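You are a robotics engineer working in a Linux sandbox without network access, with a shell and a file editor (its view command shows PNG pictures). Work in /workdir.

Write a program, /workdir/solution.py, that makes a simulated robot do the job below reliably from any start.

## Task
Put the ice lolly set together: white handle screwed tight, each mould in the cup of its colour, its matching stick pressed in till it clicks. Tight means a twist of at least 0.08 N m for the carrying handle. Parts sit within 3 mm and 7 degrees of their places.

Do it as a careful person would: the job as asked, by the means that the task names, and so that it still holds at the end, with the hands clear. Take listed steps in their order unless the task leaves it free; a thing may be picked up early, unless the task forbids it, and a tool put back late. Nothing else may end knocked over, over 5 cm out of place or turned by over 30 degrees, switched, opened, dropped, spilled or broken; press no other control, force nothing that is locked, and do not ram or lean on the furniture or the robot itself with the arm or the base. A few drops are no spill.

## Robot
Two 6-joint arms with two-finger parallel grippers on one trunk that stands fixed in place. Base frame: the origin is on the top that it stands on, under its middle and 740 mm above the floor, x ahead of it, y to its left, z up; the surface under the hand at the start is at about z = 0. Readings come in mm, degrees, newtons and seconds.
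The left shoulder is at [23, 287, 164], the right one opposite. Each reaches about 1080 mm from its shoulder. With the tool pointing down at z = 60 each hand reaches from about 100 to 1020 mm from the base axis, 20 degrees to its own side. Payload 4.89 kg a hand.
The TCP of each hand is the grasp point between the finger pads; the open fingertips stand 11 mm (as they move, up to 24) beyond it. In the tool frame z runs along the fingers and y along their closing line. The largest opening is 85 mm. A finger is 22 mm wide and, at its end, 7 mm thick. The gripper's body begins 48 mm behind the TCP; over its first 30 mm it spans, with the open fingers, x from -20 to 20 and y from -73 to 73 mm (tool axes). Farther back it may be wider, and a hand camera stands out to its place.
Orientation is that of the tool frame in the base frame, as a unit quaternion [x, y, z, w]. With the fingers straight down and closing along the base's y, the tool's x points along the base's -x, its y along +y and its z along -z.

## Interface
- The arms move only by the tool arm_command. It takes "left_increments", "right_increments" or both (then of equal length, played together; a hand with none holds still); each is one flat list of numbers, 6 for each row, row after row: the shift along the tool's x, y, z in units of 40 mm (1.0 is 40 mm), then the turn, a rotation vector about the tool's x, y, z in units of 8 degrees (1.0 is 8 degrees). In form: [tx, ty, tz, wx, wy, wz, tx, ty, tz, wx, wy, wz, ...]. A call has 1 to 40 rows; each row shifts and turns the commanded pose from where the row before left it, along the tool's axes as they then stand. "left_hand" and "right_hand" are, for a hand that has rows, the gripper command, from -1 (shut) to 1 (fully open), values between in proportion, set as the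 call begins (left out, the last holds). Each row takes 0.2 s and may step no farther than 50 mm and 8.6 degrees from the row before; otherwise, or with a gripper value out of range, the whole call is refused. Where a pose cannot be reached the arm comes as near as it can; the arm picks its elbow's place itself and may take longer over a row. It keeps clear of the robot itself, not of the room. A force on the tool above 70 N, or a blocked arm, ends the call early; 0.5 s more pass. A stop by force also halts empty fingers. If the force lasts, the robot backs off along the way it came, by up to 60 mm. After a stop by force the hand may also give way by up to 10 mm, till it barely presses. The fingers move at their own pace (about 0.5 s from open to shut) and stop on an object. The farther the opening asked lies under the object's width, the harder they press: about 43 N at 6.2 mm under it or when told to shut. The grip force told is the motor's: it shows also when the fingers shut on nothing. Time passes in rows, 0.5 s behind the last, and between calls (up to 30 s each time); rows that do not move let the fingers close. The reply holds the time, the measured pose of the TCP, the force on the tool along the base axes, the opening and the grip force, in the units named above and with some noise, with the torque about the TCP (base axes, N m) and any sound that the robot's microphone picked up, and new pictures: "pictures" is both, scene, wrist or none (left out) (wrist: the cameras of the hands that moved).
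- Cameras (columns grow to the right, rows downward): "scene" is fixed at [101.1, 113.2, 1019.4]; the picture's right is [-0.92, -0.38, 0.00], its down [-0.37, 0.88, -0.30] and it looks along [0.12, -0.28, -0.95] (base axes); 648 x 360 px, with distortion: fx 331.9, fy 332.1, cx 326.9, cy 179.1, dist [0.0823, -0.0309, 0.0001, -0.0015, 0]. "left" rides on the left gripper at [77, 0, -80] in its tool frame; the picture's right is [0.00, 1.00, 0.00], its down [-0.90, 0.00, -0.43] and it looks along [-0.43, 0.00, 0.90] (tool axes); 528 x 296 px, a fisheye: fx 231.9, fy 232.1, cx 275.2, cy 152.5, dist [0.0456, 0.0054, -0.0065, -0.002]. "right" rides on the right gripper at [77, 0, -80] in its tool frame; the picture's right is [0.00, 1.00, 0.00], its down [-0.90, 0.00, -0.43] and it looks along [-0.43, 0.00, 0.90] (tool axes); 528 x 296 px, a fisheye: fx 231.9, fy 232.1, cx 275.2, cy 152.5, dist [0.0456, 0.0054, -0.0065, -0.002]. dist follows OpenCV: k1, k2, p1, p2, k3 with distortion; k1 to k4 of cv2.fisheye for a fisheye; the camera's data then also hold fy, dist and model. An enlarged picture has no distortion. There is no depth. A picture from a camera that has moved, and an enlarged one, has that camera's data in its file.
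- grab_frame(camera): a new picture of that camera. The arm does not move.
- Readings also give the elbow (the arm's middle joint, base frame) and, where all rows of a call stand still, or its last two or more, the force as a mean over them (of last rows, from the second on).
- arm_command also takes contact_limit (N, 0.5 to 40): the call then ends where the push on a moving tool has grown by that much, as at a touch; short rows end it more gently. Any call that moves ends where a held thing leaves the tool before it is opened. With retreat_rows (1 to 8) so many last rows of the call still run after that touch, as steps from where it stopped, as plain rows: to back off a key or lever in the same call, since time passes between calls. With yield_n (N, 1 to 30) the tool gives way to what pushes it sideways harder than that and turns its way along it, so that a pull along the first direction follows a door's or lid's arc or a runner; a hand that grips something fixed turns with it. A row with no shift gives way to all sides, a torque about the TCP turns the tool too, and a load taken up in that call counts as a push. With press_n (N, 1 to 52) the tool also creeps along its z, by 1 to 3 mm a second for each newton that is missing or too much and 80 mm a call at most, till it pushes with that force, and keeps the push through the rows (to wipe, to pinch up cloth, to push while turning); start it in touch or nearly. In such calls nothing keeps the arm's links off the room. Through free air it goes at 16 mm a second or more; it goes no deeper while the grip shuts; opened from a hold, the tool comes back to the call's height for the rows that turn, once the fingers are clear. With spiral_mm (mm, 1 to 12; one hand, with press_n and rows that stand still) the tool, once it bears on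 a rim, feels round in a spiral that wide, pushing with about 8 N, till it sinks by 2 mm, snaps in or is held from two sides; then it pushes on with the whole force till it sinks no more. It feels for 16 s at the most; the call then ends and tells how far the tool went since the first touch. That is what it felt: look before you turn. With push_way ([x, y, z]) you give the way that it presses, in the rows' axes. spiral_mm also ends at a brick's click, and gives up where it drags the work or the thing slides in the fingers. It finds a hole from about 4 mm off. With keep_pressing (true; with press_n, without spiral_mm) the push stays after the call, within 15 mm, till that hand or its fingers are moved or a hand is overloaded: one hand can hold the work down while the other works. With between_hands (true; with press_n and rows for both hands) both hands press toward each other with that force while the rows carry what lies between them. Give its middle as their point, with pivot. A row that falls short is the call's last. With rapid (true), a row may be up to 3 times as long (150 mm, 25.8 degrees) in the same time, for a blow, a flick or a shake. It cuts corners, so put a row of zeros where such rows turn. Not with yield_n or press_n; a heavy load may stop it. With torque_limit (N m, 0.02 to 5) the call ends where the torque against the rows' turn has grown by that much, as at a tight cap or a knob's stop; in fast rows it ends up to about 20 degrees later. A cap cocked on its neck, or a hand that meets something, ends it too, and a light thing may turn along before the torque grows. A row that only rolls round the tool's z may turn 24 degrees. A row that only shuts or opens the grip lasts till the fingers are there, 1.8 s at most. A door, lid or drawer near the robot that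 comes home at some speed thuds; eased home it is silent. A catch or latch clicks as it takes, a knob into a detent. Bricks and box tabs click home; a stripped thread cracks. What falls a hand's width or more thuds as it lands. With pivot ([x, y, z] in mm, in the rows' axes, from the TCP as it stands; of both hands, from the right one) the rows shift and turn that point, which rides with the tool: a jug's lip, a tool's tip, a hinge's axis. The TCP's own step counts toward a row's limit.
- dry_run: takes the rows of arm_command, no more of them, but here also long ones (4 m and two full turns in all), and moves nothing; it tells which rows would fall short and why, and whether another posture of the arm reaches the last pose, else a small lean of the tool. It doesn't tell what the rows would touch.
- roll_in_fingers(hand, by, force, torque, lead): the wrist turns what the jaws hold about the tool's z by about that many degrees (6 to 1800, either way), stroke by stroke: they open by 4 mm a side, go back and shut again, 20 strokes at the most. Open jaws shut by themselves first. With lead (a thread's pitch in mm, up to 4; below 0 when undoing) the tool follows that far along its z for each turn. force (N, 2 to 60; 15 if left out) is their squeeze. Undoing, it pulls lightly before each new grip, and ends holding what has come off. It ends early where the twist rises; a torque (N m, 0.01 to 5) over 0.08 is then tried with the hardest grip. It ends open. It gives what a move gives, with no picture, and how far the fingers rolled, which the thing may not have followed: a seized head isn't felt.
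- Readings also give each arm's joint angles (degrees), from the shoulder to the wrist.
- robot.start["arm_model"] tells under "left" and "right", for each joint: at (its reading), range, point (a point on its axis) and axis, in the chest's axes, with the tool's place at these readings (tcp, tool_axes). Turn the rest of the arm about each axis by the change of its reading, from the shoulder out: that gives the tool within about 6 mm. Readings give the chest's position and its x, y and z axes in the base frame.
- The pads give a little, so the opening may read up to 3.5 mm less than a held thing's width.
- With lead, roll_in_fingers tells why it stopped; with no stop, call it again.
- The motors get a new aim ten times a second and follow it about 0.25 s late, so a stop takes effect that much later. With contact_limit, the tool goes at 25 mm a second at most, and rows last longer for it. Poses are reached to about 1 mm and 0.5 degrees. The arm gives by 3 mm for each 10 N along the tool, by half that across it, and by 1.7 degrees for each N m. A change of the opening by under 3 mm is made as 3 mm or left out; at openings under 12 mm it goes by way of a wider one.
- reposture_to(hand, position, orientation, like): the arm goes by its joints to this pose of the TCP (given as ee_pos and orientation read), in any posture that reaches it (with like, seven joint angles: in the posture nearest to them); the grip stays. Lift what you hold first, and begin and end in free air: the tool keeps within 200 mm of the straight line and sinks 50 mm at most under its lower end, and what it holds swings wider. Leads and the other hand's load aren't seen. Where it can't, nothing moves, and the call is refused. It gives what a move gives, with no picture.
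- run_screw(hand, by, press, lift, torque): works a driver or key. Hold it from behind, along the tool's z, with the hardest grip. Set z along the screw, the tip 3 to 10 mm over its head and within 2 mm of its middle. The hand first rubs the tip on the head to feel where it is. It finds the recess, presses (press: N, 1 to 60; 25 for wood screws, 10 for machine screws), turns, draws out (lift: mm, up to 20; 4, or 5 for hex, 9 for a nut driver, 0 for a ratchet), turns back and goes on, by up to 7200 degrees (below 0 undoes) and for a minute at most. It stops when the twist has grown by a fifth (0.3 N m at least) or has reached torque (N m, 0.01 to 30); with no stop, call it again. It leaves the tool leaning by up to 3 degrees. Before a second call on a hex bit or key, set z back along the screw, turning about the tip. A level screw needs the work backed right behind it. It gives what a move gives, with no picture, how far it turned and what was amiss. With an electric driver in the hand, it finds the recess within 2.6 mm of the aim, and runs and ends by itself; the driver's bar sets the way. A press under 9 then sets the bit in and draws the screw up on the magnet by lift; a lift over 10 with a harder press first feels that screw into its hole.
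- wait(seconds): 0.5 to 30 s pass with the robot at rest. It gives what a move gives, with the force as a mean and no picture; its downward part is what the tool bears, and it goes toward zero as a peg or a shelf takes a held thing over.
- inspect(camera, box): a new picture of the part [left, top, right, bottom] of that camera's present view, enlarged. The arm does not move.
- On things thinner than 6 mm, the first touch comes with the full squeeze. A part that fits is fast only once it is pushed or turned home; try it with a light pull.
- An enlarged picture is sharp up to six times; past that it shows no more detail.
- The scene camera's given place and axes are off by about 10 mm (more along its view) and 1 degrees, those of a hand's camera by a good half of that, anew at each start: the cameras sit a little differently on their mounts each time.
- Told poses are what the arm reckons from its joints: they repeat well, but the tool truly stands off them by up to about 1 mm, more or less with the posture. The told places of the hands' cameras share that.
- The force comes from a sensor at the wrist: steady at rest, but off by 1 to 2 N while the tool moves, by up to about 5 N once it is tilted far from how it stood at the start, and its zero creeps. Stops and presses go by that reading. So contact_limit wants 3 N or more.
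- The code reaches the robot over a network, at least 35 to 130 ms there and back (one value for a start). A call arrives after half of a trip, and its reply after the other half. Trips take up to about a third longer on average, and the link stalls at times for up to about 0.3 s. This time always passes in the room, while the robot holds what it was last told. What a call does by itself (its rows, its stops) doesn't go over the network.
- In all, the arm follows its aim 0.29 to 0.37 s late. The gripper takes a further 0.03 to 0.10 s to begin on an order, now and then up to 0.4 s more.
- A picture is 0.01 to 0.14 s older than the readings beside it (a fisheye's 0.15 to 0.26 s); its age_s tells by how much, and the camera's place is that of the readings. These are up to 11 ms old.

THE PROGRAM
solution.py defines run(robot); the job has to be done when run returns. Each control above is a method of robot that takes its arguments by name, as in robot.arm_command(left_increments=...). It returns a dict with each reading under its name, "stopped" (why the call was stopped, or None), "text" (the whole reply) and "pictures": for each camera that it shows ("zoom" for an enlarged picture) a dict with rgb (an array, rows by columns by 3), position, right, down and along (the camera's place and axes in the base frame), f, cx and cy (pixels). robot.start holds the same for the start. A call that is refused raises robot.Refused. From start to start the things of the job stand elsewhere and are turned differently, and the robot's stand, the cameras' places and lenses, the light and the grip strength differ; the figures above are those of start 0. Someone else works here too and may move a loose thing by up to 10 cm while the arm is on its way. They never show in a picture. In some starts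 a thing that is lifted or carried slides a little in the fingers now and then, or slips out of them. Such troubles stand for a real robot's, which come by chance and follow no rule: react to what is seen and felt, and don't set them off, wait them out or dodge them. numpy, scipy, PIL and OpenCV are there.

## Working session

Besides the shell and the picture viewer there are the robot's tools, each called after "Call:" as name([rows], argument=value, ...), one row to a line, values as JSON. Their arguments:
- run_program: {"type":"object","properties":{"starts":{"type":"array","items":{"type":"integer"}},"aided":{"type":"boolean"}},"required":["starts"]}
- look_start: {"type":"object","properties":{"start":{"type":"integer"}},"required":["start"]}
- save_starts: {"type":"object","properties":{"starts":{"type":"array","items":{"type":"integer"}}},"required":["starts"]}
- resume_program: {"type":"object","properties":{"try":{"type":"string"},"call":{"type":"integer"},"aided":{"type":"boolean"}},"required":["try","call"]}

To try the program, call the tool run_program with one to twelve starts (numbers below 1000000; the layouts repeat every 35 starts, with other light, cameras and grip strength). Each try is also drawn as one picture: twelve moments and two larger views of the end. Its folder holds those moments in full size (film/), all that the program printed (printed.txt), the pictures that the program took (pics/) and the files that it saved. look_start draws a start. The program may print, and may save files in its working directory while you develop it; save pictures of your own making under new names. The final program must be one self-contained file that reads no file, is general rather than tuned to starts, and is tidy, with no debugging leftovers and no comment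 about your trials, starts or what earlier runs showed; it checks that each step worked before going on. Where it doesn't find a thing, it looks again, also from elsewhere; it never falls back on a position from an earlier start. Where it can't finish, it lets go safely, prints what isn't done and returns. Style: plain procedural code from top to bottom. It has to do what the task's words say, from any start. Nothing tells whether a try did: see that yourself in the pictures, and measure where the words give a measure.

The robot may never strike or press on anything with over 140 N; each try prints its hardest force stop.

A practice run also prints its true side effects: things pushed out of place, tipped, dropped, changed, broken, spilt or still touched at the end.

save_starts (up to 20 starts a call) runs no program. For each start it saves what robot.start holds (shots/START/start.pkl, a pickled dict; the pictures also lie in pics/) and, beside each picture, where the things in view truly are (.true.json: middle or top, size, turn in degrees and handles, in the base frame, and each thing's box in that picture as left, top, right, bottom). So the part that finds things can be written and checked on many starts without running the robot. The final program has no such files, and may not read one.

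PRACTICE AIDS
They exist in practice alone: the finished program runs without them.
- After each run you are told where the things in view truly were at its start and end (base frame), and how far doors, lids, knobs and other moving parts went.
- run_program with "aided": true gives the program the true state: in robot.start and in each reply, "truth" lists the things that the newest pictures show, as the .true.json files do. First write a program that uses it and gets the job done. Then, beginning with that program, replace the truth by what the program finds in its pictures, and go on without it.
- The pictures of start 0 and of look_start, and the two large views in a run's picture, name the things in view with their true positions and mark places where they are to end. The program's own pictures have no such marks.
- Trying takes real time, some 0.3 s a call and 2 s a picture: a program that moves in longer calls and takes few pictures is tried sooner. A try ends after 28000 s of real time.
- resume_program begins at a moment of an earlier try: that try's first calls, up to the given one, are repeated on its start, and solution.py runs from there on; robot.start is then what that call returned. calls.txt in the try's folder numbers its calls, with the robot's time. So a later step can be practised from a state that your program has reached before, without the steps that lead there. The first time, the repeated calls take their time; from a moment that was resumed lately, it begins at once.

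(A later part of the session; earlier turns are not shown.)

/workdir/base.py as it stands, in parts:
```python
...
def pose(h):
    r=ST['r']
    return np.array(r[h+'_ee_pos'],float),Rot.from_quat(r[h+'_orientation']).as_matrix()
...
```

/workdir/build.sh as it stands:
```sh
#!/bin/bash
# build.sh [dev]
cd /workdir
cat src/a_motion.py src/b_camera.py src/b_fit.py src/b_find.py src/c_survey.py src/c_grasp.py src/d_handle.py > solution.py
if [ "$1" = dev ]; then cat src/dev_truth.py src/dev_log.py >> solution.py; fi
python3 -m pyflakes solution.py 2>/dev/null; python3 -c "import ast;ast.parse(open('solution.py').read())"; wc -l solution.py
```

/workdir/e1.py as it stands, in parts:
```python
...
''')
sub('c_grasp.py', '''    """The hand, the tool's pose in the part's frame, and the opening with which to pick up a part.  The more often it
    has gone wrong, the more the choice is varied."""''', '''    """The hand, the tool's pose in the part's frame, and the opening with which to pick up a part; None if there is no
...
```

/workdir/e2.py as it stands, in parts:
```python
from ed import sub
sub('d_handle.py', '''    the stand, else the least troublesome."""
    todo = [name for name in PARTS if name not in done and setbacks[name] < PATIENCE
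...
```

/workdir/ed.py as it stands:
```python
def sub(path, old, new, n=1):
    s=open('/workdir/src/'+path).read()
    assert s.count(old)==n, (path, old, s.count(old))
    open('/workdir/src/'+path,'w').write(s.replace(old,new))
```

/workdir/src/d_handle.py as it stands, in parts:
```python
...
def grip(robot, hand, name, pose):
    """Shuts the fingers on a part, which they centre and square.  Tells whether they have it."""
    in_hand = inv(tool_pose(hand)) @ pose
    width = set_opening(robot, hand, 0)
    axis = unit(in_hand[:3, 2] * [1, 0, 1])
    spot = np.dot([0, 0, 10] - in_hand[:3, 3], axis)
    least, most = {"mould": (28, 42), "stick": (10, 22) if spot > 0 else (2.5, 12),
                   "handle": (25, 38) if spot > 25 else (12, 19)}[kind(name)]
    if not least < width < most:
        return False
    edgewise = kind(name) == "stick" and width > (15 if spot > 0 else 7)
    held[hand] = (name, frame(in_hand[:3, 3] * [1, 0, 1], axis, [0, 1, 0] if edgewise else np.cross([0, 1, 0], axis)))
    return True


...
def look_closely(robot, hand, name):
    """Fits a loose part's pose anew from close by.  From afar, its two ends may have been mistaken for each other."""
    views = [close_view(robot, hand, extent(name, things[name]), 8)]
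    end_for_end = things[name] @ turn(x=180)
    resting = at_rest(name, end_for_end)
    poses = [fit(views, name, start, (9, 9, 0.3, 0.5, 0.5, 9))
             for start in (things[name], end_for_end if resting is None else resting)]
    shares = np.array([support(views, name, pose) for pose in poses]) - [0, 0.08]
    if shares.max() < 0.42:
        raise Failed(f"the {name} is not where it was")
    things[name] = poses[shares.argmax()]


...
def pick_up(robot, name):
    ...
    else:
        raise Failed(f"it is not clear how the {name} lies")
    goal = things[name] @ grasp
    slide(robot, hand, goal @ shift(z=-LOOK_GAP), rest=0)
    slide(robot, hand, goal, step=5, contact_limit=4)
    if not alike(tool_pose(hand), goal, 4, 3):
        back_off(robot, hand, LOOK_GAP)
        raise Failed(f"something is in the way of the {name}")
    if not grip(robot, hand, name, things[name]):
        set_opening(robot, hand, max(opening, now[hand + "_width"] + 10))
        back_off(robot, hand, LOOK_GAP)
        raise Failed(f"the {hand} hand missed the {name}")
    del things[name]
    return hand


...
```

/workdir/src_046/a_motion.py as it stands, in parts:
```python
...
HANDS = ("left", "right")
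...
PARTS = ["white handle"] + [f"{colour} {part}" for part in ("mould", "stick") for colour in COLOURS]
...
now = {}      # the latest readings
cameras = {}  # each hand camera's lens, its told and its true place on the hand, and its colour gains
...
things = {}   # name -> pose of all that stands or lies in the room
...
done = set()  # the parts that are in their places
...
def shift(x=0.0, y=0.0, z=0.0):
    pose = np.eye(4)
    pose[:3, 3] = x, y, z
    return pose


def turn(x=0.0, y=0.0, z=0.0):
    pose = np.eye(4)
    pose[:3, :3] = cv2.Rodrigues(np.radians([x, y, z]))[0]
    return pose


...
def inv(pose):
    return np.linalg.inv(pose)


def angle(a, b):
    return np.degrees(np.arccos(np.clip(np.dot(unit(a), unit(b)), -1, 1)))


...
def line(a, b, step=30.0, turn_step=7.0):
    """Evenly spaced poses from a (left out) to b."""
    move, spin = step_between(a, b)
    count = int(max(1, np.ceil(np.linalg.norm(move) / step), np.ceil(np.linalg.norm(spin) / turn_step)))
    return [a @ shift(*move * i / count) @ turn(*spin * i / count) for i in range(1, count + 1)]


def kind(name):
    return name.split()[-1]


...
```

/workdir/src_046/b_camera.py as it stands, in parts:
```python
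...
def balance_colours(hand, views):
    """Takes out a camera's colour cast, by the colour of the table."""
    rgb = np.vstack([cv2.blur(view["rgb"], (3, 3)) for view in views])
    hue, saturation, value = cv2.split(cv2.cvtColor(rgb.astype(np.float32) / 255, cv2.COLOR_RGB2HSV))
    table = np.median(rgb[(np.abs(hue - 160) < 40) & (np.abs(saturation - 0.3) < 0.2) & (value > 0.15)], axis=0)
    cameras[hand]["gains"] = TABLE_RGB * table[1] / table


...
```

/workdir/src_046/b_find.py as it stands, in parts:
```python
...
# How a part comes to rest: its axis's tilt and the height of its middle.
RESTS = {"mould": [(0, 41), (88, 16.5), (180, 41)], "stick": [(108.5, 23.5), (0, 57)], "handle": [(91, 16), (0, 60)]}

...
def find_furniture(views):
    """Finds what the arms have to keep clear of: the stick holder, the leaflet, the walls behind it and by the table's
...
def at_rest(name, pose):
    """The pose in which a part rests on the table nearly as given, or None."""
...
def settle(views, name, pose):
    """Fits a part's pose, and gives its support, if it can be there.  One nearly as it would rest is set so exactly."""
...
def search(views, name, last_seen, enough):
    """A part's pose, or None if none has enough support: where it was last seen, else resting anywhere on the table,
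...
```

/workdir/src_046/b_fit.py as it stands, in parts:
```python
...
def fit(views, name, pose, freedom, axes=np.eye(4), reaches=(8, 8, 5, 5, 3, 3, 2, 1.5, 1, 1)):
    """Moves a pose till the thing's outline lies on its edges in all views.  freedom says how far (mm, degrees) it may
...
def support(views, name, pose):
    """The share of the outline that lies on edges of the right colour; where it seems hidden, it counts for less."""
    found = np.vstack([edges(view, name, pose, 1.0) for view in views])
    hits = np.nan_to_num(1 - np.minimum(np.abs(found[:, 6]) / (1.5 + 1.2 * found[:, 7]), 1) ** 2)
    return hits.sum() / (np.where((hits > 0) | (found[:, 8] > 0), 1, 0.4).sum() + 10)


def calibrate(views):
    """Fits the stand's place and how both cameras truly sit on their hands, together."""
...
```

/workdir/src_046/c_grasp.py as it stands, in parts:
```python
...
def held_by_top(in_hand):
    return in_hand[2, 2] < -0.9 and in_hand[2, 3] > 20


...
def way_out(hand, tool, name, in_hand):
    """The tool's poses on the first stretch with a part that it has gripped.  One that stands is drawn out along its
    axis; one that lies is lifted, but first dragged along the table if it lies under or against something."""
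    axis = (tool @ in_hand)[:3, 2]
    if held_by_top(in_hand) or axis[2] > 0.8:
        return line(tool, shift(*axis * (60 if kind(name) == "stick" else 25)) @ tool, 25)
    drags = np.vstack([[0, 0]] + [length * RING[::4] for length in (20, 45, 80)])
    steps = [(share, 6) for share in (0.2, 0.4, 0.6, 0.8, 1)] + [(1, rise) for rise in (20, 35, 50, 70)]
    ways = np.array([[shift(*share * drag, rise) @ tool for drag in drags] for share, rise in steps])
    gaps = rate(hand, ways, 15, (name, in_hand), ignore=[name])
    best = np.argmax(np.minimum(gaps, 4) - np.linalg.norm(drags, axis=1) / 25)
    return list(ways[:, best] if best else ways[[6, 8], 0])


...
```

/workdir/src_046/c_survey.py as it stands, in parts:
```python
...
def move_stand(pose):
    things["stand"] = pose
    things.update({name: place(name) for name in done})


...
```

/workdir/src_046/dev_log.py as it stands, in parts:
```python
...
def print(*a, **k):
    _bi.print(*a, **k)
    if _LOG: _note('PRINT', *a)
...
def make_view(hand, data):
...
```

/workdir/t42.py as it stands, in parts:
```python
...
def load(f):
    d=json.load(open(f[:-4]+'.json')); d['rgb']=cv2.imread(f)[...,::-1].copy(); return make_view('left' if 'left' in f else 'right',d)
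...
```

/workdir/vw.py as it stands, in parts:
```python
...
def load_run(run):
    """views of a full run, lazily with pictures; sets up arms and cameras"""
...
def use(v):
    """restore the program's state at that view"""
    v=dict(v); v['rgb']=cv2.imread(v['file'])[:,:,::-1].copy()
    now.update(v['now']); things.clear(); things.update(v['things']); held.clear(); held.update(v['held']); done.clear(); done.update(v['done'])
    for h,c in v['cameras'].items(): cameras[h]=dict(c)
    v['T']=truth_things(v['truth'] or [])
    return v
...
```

View /workdir/tmp_a.png

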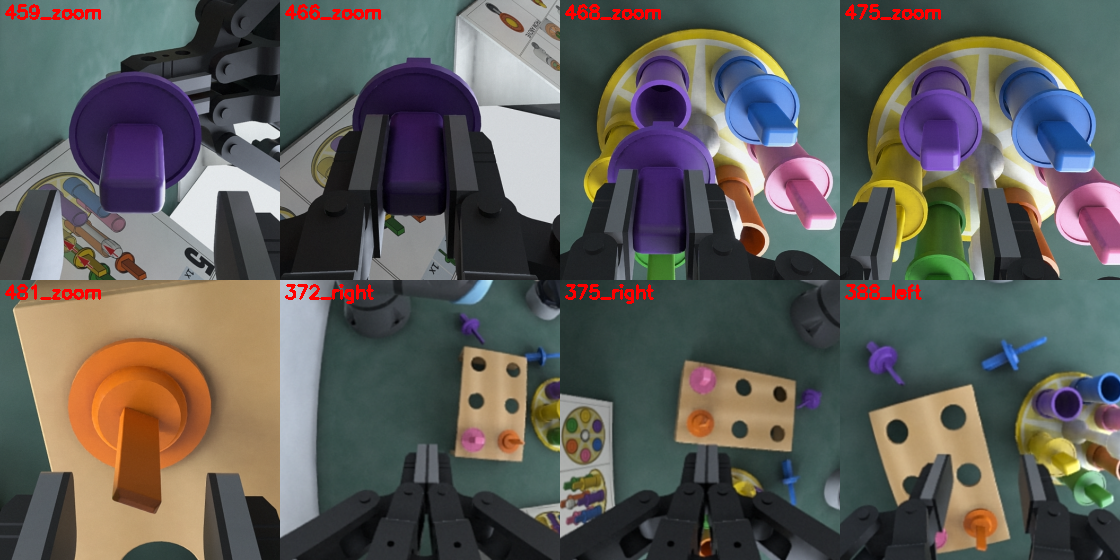

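```bash
cd /workdir && python - <<'E'
from ed import sub
sub('b_find.py','''RESTS = {"mould": [(0, 41), (88, 16.5), (180, 41)], "stick": [(108.5, 23.5), (0, 57)], "handle": [(91, 16), (0, 60)]}''',
'''RESTS = {"mould": [(0, 41), (88, 16.5), (180, 41)], "stick": [(108.5, 23.5), (0, 57), (180, 71)],
         "handle": [(91, 16), (0, 60)]}''')
sub('d_handle.py','''    end_for_end = things[name] @ turn(x=180)
''','''    end_for_end = things[name] @ shift(z=14 * (kind(name) == "stick")) @ turn(x=180)   # a stick about its lid
''')
sub('c_grasp.py','''    if held_by_top(in_hand) or axis[2] > 0.8:
        return line(tool, shift(*axis * (60 if kind(name) == "stick" else 25)) @ tool, 25)
''','''    if held_by_top(in_hand) or abs(axis[2]) > 0.8:
        return line(tool, shift(*axis * np.sign(axis[2]) * (60 if kind(name) == "stick" else 25)) @ tool, 25)
''')
E
cat > t55.py <<'E'
exec(open('vw.py').read())
import json
def pic(f,hand):
    p=f'runs/046_start321/pics/{f}'; d=json.load(open(p+'.json')); d['rgb']=cv2.imread(p+'.png')[:,:,::-1].copy(); return make_view(hand,d)
vs=[pic(f'{n}_right','right') for n in (372,375,377,379)]+[pic(f'{n}_left','left') for n in (382,384,386,388)]
for h in HANDS: cameras[h]={'mount':np.eye(4),'gains':np.ones(3)}; balance_colours(h,[v for v in vs if v['hand']==h])
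things.update(post=np.eye(4), neighbour=shift(455,360), walls=shift(670,-535), leaflet=shift(455)@turn(y=30))
done.update(PARTS[:9]); things['stand']=shift(300,15)@turn(z=-90); calibrate(vs); move_stand(things['stand']); find_furniture(vs)
for n in ('orange stick','pink stick'):
    P=search(vs,n,None,0.5); print(n,np.round(P[:3,3]),np.round(P[:3,2],2),round(support(vs,n,P),2))
    F=settle(vs,n,P@shift(z=14)@turn(x=180)); print('   flipped',np.round(F[0][:3,3]),round(F[1],2))
def both(views,name,pose):
    e=pose@shift(z=14)@turn(x=180); r=at_rest(name,e)
    ps=[fit(views,name,s,(9,9,0.3,0.5,0.5,9)) for s in (pose,e if r is None else r)]
    return [round(float(support(views,name,p)),2) for p in ps]
z=pic('481_zoom','right')
for yaw in range(0,180,30): print('close',yaw,both([z],'orange stick',shift(364,-154,57)@turn(z=yaw)))
z=pic('525_zoom','right')
out=[]
for run in sorted(glob.glob('runs/0[24]*_start*')):
    if not os.path.exists(run+'/views.pkl') or run[5:8] not in ('040','024'): continue
    for v in load_run(run[5:]):
        if 'look_closely' in v['who']:
            tp=inv(v['told']); cand=[n for n,p in v['things'].items() if kind(n)=='stick' and n not in v['done']]
            if not cand: continue
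            n=min(cand,key=lambda n:np.linalg.norm(v['things'][n][:3,3]-v['now'][v['hand']+'_ee_pos']))
            if np.linalg.norm(v['things'][n][:3,3]-v['now'][v['hand']+'_ee_pos'])>95 or len(v['done'])<7: continue
            up=v['things'][n][2,2]>0.9
            if up or len(out)%4==0:
                v=use(v); out.append((bool(up),*both([v],n,things[n])))
            else: out.append(None)
print('upright',[o[1:] for o in out if o and o[0]]); L=np.array([o[1:] for o in out if o and not o[0]]); print('lying',len(L),L.min(0),L.max(0))
E
time python t55.py
```

```text
orange stick [ 360. -156.   71.] [-0. -0. -1.] 0.92
   flipped [ 360. -156.   57.] 0.84
pink stick [ 356. -226.   57.] [0. 0. 1.] 0.84
   flipped [ 356. -226.   71.] 0.72
close 0 [0.8, 0.75]
close 30 [0.75, 0.84]
close 60 [0.76, 0.86]
close 90 [0.75, 0.84]
close 120 [0.76, 0.8]
close 150 [0.8, 0.73]
upright [(0.78, 0.81), (0.77, 0.8), (0.74, 0.74), (0.73, 0.75), (0.71, 0.62), (0.72, 0.72), (0.66, 0.61), (0.68, 0.61), (0.71, 0.6), (0.78, 0.78)]
lying 18 [0.66 0.34] [0.92 0.56]
real	0m6.947s
user	0m8.435s
sys	0m0.320s
```

```bash
cd /workdir && python - <<'E'
from ed import sub
sub('d_handle.py','''    end_for_end = things[name] @ shift(z=14 * (kind(name) == "stick")) @ turn(x=180)   # a stick about its lid
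''','''    end_for_end = things[name] @ turn(x=180)
''')
sub('d_handle.py','''"stick": (10, 22) if spot > 0 else (2.5, 12),''','''"stick": (11.4, 22) if spot > 0 else (2.5, 11.4),''')
sub('d_handle.py','''    if not grip(robot, hand, name, things[name]):
''','''    if not grip(robot, hand, name, things[name]):
        if kind(name) == "stick" and abs(things[name][2, 2]) > 0.9 and 2.5 < now[hand + "_width"] < 22:
            things[name] = things[name] @ shift(z=14) @ turn(x=180)   # by its width, it stands the other way up
''')
E
python - <<'E'
import glob,re
W=[]
for f in glob.glob('/workdir/runs/0[1-4]*/log.txt'):
    part=''
    for l in open(f):
        if '===== assemble' in l: part=l.split()[-1]
        m=re.search(r'set_opening<grip<(\w+).* w([\d.]+) g([\d.]+)',l)
        if m and part=='stick' and 6<float(m[2])<15: W.append((float(m[2]),round(float(m[3]))))
print(len(W),sorted(W)[:12],sorted(W)[-2:])
E
cat > t56.py <<'E'
exec(open('vw.py').read())
cv2.setNumThreads(1)
def one(run):
    try: vs=load_run(run[5:])
    except Exception as e: return []
    k=[i for i,v in enumerate(vs) if 'look_closely' in v['who'] or 'pick_up' in v['who']]
    if not k: return []
    wide=[use(v) for v in vs[:k[0]] if v['dist'] is not None and 'load_cameras' not in v['who']][:8]
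    T={}
    for v in wide: T.update(v['T'])
    use(vs[k[0]]); out=[]
    if 'leaflet' in things: things['leaflet']=shift(*things['leaflet'][:3,3])@turn(y=30)
    things.setdefault('neighbour',shift(455,360)); things.setdefault('post',np.eye(4))
    for n in [n for n in T if kind(n)=='stick' and (T[n][2,2]>0.9 or n[0]=='p')]:
        things.pop(n,None); P=search(wide,n,None,0.55)
        if P is None: out.append((run[5:],n,'MISSED')); continue
        things[n]=P; ok=np.linalg.norm(P[:3,3]-T[n][:3,3])<5 and angle(P[:3,2],T[n][:3,2])<60 if T[n][2,2]>0.9 else np.linalg.norm(P[:3,3]-T[n][:3,3])<5
        if T[n][2,2]>0.9: out.append((run[5:],n,'up' if ok else 'WRONG',round(float(support(wide,n,P)-settle(wide,n,P@shift(z=14)@turn(x=180))[1]),2)))
        else: out.append((run[5:],n,'lying' if ok else 'WRONG'))
    return out
if __name__=='__main__':
    from multiprocessing import Pool
    runs=[r for r in sorted(glob.glob('runs/0[24]*_start*')) if os.path.exists(r+'/views.pkl') and r[5:8] in ('021','022','024','040','043','045')]
    with Pool(2) as p: R=sum(p.map(one,runs),[])
    print(len(runs),'runs; lying ok',sum(r[2]=='lying' for r in R),'upright margins',sorted(r[3] for r in R if r[2]=='up')); print([r for r in R if r[2] in('WRONG','MISSED')])
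E
time python t56.py
```

```text
49 [(10.7, 38), (10.8, 25), (10.8, 37), (10.8, 40), (10.9, 31), (11.2, 23), (11.5, 25), (11.8, 35), (11.8, 38), (11.9, 25), (11.9, 25), (11.9, 26)] [(12.2, 31), (12.4, 24)]
55 runs; lying ok 91 upright margins [0.01, 0.03, 0.03, 0.03, 0.03, 0.03, 0.03, 0.03, 0.03, 0.03, 0.04, 0.04, 0.04, 0.04, 0.05, 0.05, 0.05, 0.05, 0.05, 0.06, 0.06, 0.06, 0.07, 0.07, 0.07, 0.08, 0.09, 0.09, 0.09, 0.1, 0.11, 0.11, 0.11, 0.11, 0.12, 0.12]
[('045_start226', 'purple stick', 'MISSED')]
real	1m15.695s
user	2m16.006s
sys	0m6.935s
```

```bash
cd /workdir && python - <<'E'
from ed import sub
sub('b_find.py','''RESTS = {"mould": [(0, 41), (88, 16.5), (180, 41)], "stick": [(108.5, 23.5), (0, 57), (180, 71)],
         "handle": [(91, 16), (0, 60)]}''','''RESTS = {"mould": [(0, 41), (88, 16.5), (180, 41)], "stick": [(108.5, 23.5), (0, 57)], "handle": [(91, 16), (0, 60)]}''')
import glob,re
for f in glob.glob('/workdir/runs/0[1-4]*/log.txt'):
    part=''
    for l in open(f):
        if '===== assemble' in l: part=l.split()[-1]
        m=re.search(r'set_opening<grip<(\w+).*:\[[^\]]*, ([\d.]+)\] F.* w([\d.]+) g([\d.]+)',l)
        if m and part=='stick' and 6<float(m[3])<11.85: print(f.split('/')[3],m[1],'z',m[2],'w',m[3],'g',m[4])
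E
diff -r src src_046
```

```text
018_start142 pick_up z 44.8 w 10.9 g 30.6
040_start289 pick_up z 48.6 w 10.8 g 24.7
018_start155 pick_up z 52.1 w 11.2 g 23.2
021_start184 pick_up z 47.0 w 10.8 g 37.3
018_start160 pick_up z 47.2 w 10.8 g 39.9
018_start146 pick_up z 46.1 w 11.5 g 24.9
024_start219 pick_up z 47.4 w 10.7 g 38.1
024_start219 hand_over z 151.5 w 11.8 g 37.7
040_start272 pick_up z 99.3 w 11.8 g 35.1
diff -r src/c_grasp.py src_046/c_grasp.py
114,115c114,115
<     if held_by_top(in_hand) or abs(axis[2]) > 0.8:
<         return line(tool, shift(*axis * np.sign(axis[2]) * (60 if kind(name) == "stick" else 25)) @ tool, 25)
---
>     if held_by_top(in_hand) or axis[2] > 0.8:
>         return line(tool, shift(*axis * (60 if kind(name) == "stick" else 25)) @ tool, 25)
diff -r src/d_handle.py src_046/d_handle.py
48c48
<     least, most = {"mould": (28, 42), "stick": (11.4, 22) if spot > 0 else (2.5, 11.4),
---
>     least, most = {"mould": (28, 42), "stick": (10, 22) if spot > 0 else (2.5, 12),
157,158d156
<         if kind(name) == "stick" and abs(things[name][2, 2]) > 0.9 and 2.5 < now[hand + "_width"] < 22:
<             things[name] = things[name] @ shift(z=14) @ turn(x=180)   # by its width, it stands the other way up
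```

Call:
save_starts(starts=[321])

```text
shots/321: start.pkl, pics/000_scene.true.json, pics/000_right.true.json, pics/000_left.true.json
```

```bash
cd /workdir && python - <<'E'
from ed import sub
sub('d_handle.py','''"stick": (11.4, 22) if spot > 0 else (2.5, 11.4),''','''"stick": (11.6, 22) if spot > 0 else (2.5, 12),''')
E
mv shots/321 shots_extra/ && python mkresume2.py 321 900 "orange stick,pink stick,blue stick,purple stick"
```

```text
1745 solution.py
```

Call:
resume_program(try="046_start321", call=327, aided=true)

```text
start 321: the program ran to its end; ended at 994 s after 180 calls; force stops 0; side effects: none; picture: runs/048_start321/film.png
truly, at the start (base frame, mm): lolly stand middle [300.0, 15.0, 19.0], turned -90.0 degrees; yellow lolly mould middle [433.0, 273.0, 41.0], turned 180.0 degrees; green lolly mould middle [428.0, 23.0, 41.0], turned 177.0 degrees; orange lolly mould middle [249.0, 357.0, 41.0], turned 103.0 degrees; pink lolly mould middle [243.0, 157.0, 41.0], turned -161.0 degrees; blue lolly mould middle [170.0, 103.0, 41.0], turned 24.0 degrees; purple lolly mould middle [335.0, 217.0, 41.0], turned -67.0 degrees; carrying handle middle [437.0, 109.0, 16.0], turned 33.0 degrees; yellow lolly stick middle [364.0, -154.0, 57.0], turned -96.0 degrees; green lolly stick middle [342.0, -290.0, 24.0], turned 121.0 degrees; orange lolly stick middle [229.0, -324.0, 23.0], turned 61.0 degrees; pink lolly stick middle [357.0, -226.0, 57.0], turned -96.0 degrees; blue lolly stick middle [167.0, -38.0, 23.0], turned -120.0 degrees; purple lolly stick middle [118.0, -210.0, 24.0], turned -155.0 degrees; leaflet middle [609.0, 15.0, 133.0], turned -90.0 degrees; small lemon half middle [350.0, 410.0, 18.0], turned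 -90.0 degrees
truly, at the end (base frame, mm): lolly stand middle [300.0, 15.0, 19.0], turned -90.0 degrees; yellow lolly mould middle [299.0, -44.0, 49.0], turned -88.0 degrees; green lolly mould middle [352.0, -16.0, 49.0], turned 135.0 degrees; orange lolly mould middle [351.0, 45.0, 49.0], turned 76.0 degrees; pink lolly mould middle [299.0, 75.0, 49.0], turned 165.0 degrees; blue lolly mould middle [247.0, 46.0, 49.0], turned 50.0 degrees; purple lolly mould middle [247.0, -15.0, 49.0], turned -33.0 degrees; carrying handle middle [300.0, 15.0, 86.0], turned 8.0 degrees; yellow lolly stick middle [299.0, -44.0, 85.0], turned 90.0 degrees; green lolly stick middle [352.0, -16.0, 85.0], turned 89.0 degrees; orange lolly stick middle [351.0, 45.0, 85.0], turned 90.0 degrees; pink lolly stick middle [299.0, 75.0, 85.0], turned -90.0 degrees; blue lolly stick middle [247.0, 46.0, 85.0], turned -90.0 degrees; purple lolly stick middle [247.0, -15.0, 85.0], turned 90.0 degrees; leaflet middle [609.0, 15.0, 133.0], turned -90.0 degrees; stick holder middle [288.0, -183.0, 31.0], turned -96.0 degrees
orange stick: the right hand missed the orange stick
CRASH TimeoutError('enough')
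calls 177 t 994.0 real 723
```

```bash
cd /workdir && ./build.sh && cp solution.py solution_049.py && wc -l solution.py && python3 -c "import ast;ast.parse(open('solution.py').read())" && grep -n -i -E "truth|CRASH|enough\"|open\(|imwrite|save|pickle|debug|start [0-9]" solution.py | head -20; diff solution_046.py solution.py
```

```text
1634 solution.py
1634 solution.py
1071,1072c1071,1072
<     if held_by_top(in_hand) or axis[2] > 0.8:
<         return line(tool, shift(*axis * (60 if kind(name) == "stick" else 25)) @ tool, 25)
---
>     if held_by_top(in_hand) or abs(axis[2]) > 0.8:
>         return line(tool, shift(*axis * np.sign(axis[2]) * (60 if kind(name) == "stick" else 25)) @ tool, 25)
1223c1223
<     least, most = {"mould": (28, 42), "stick": (10, 22) if spot > 0 else (2.5, 12),
---
>     least, most = {"mould": (28, 42), "stick": (11.6, 22) if spot > 0 else (2.5, 12),
1331a1332,1333
>         if kind(name) == "stick" and abs(things[name][2, 2]) > 0.9 and 2.5 < now[hand + "_width"] < 22:
>             things[name] = things[name] @ shift(z=14) @ turn(x=180)   # by its width, it stands the other way up
```

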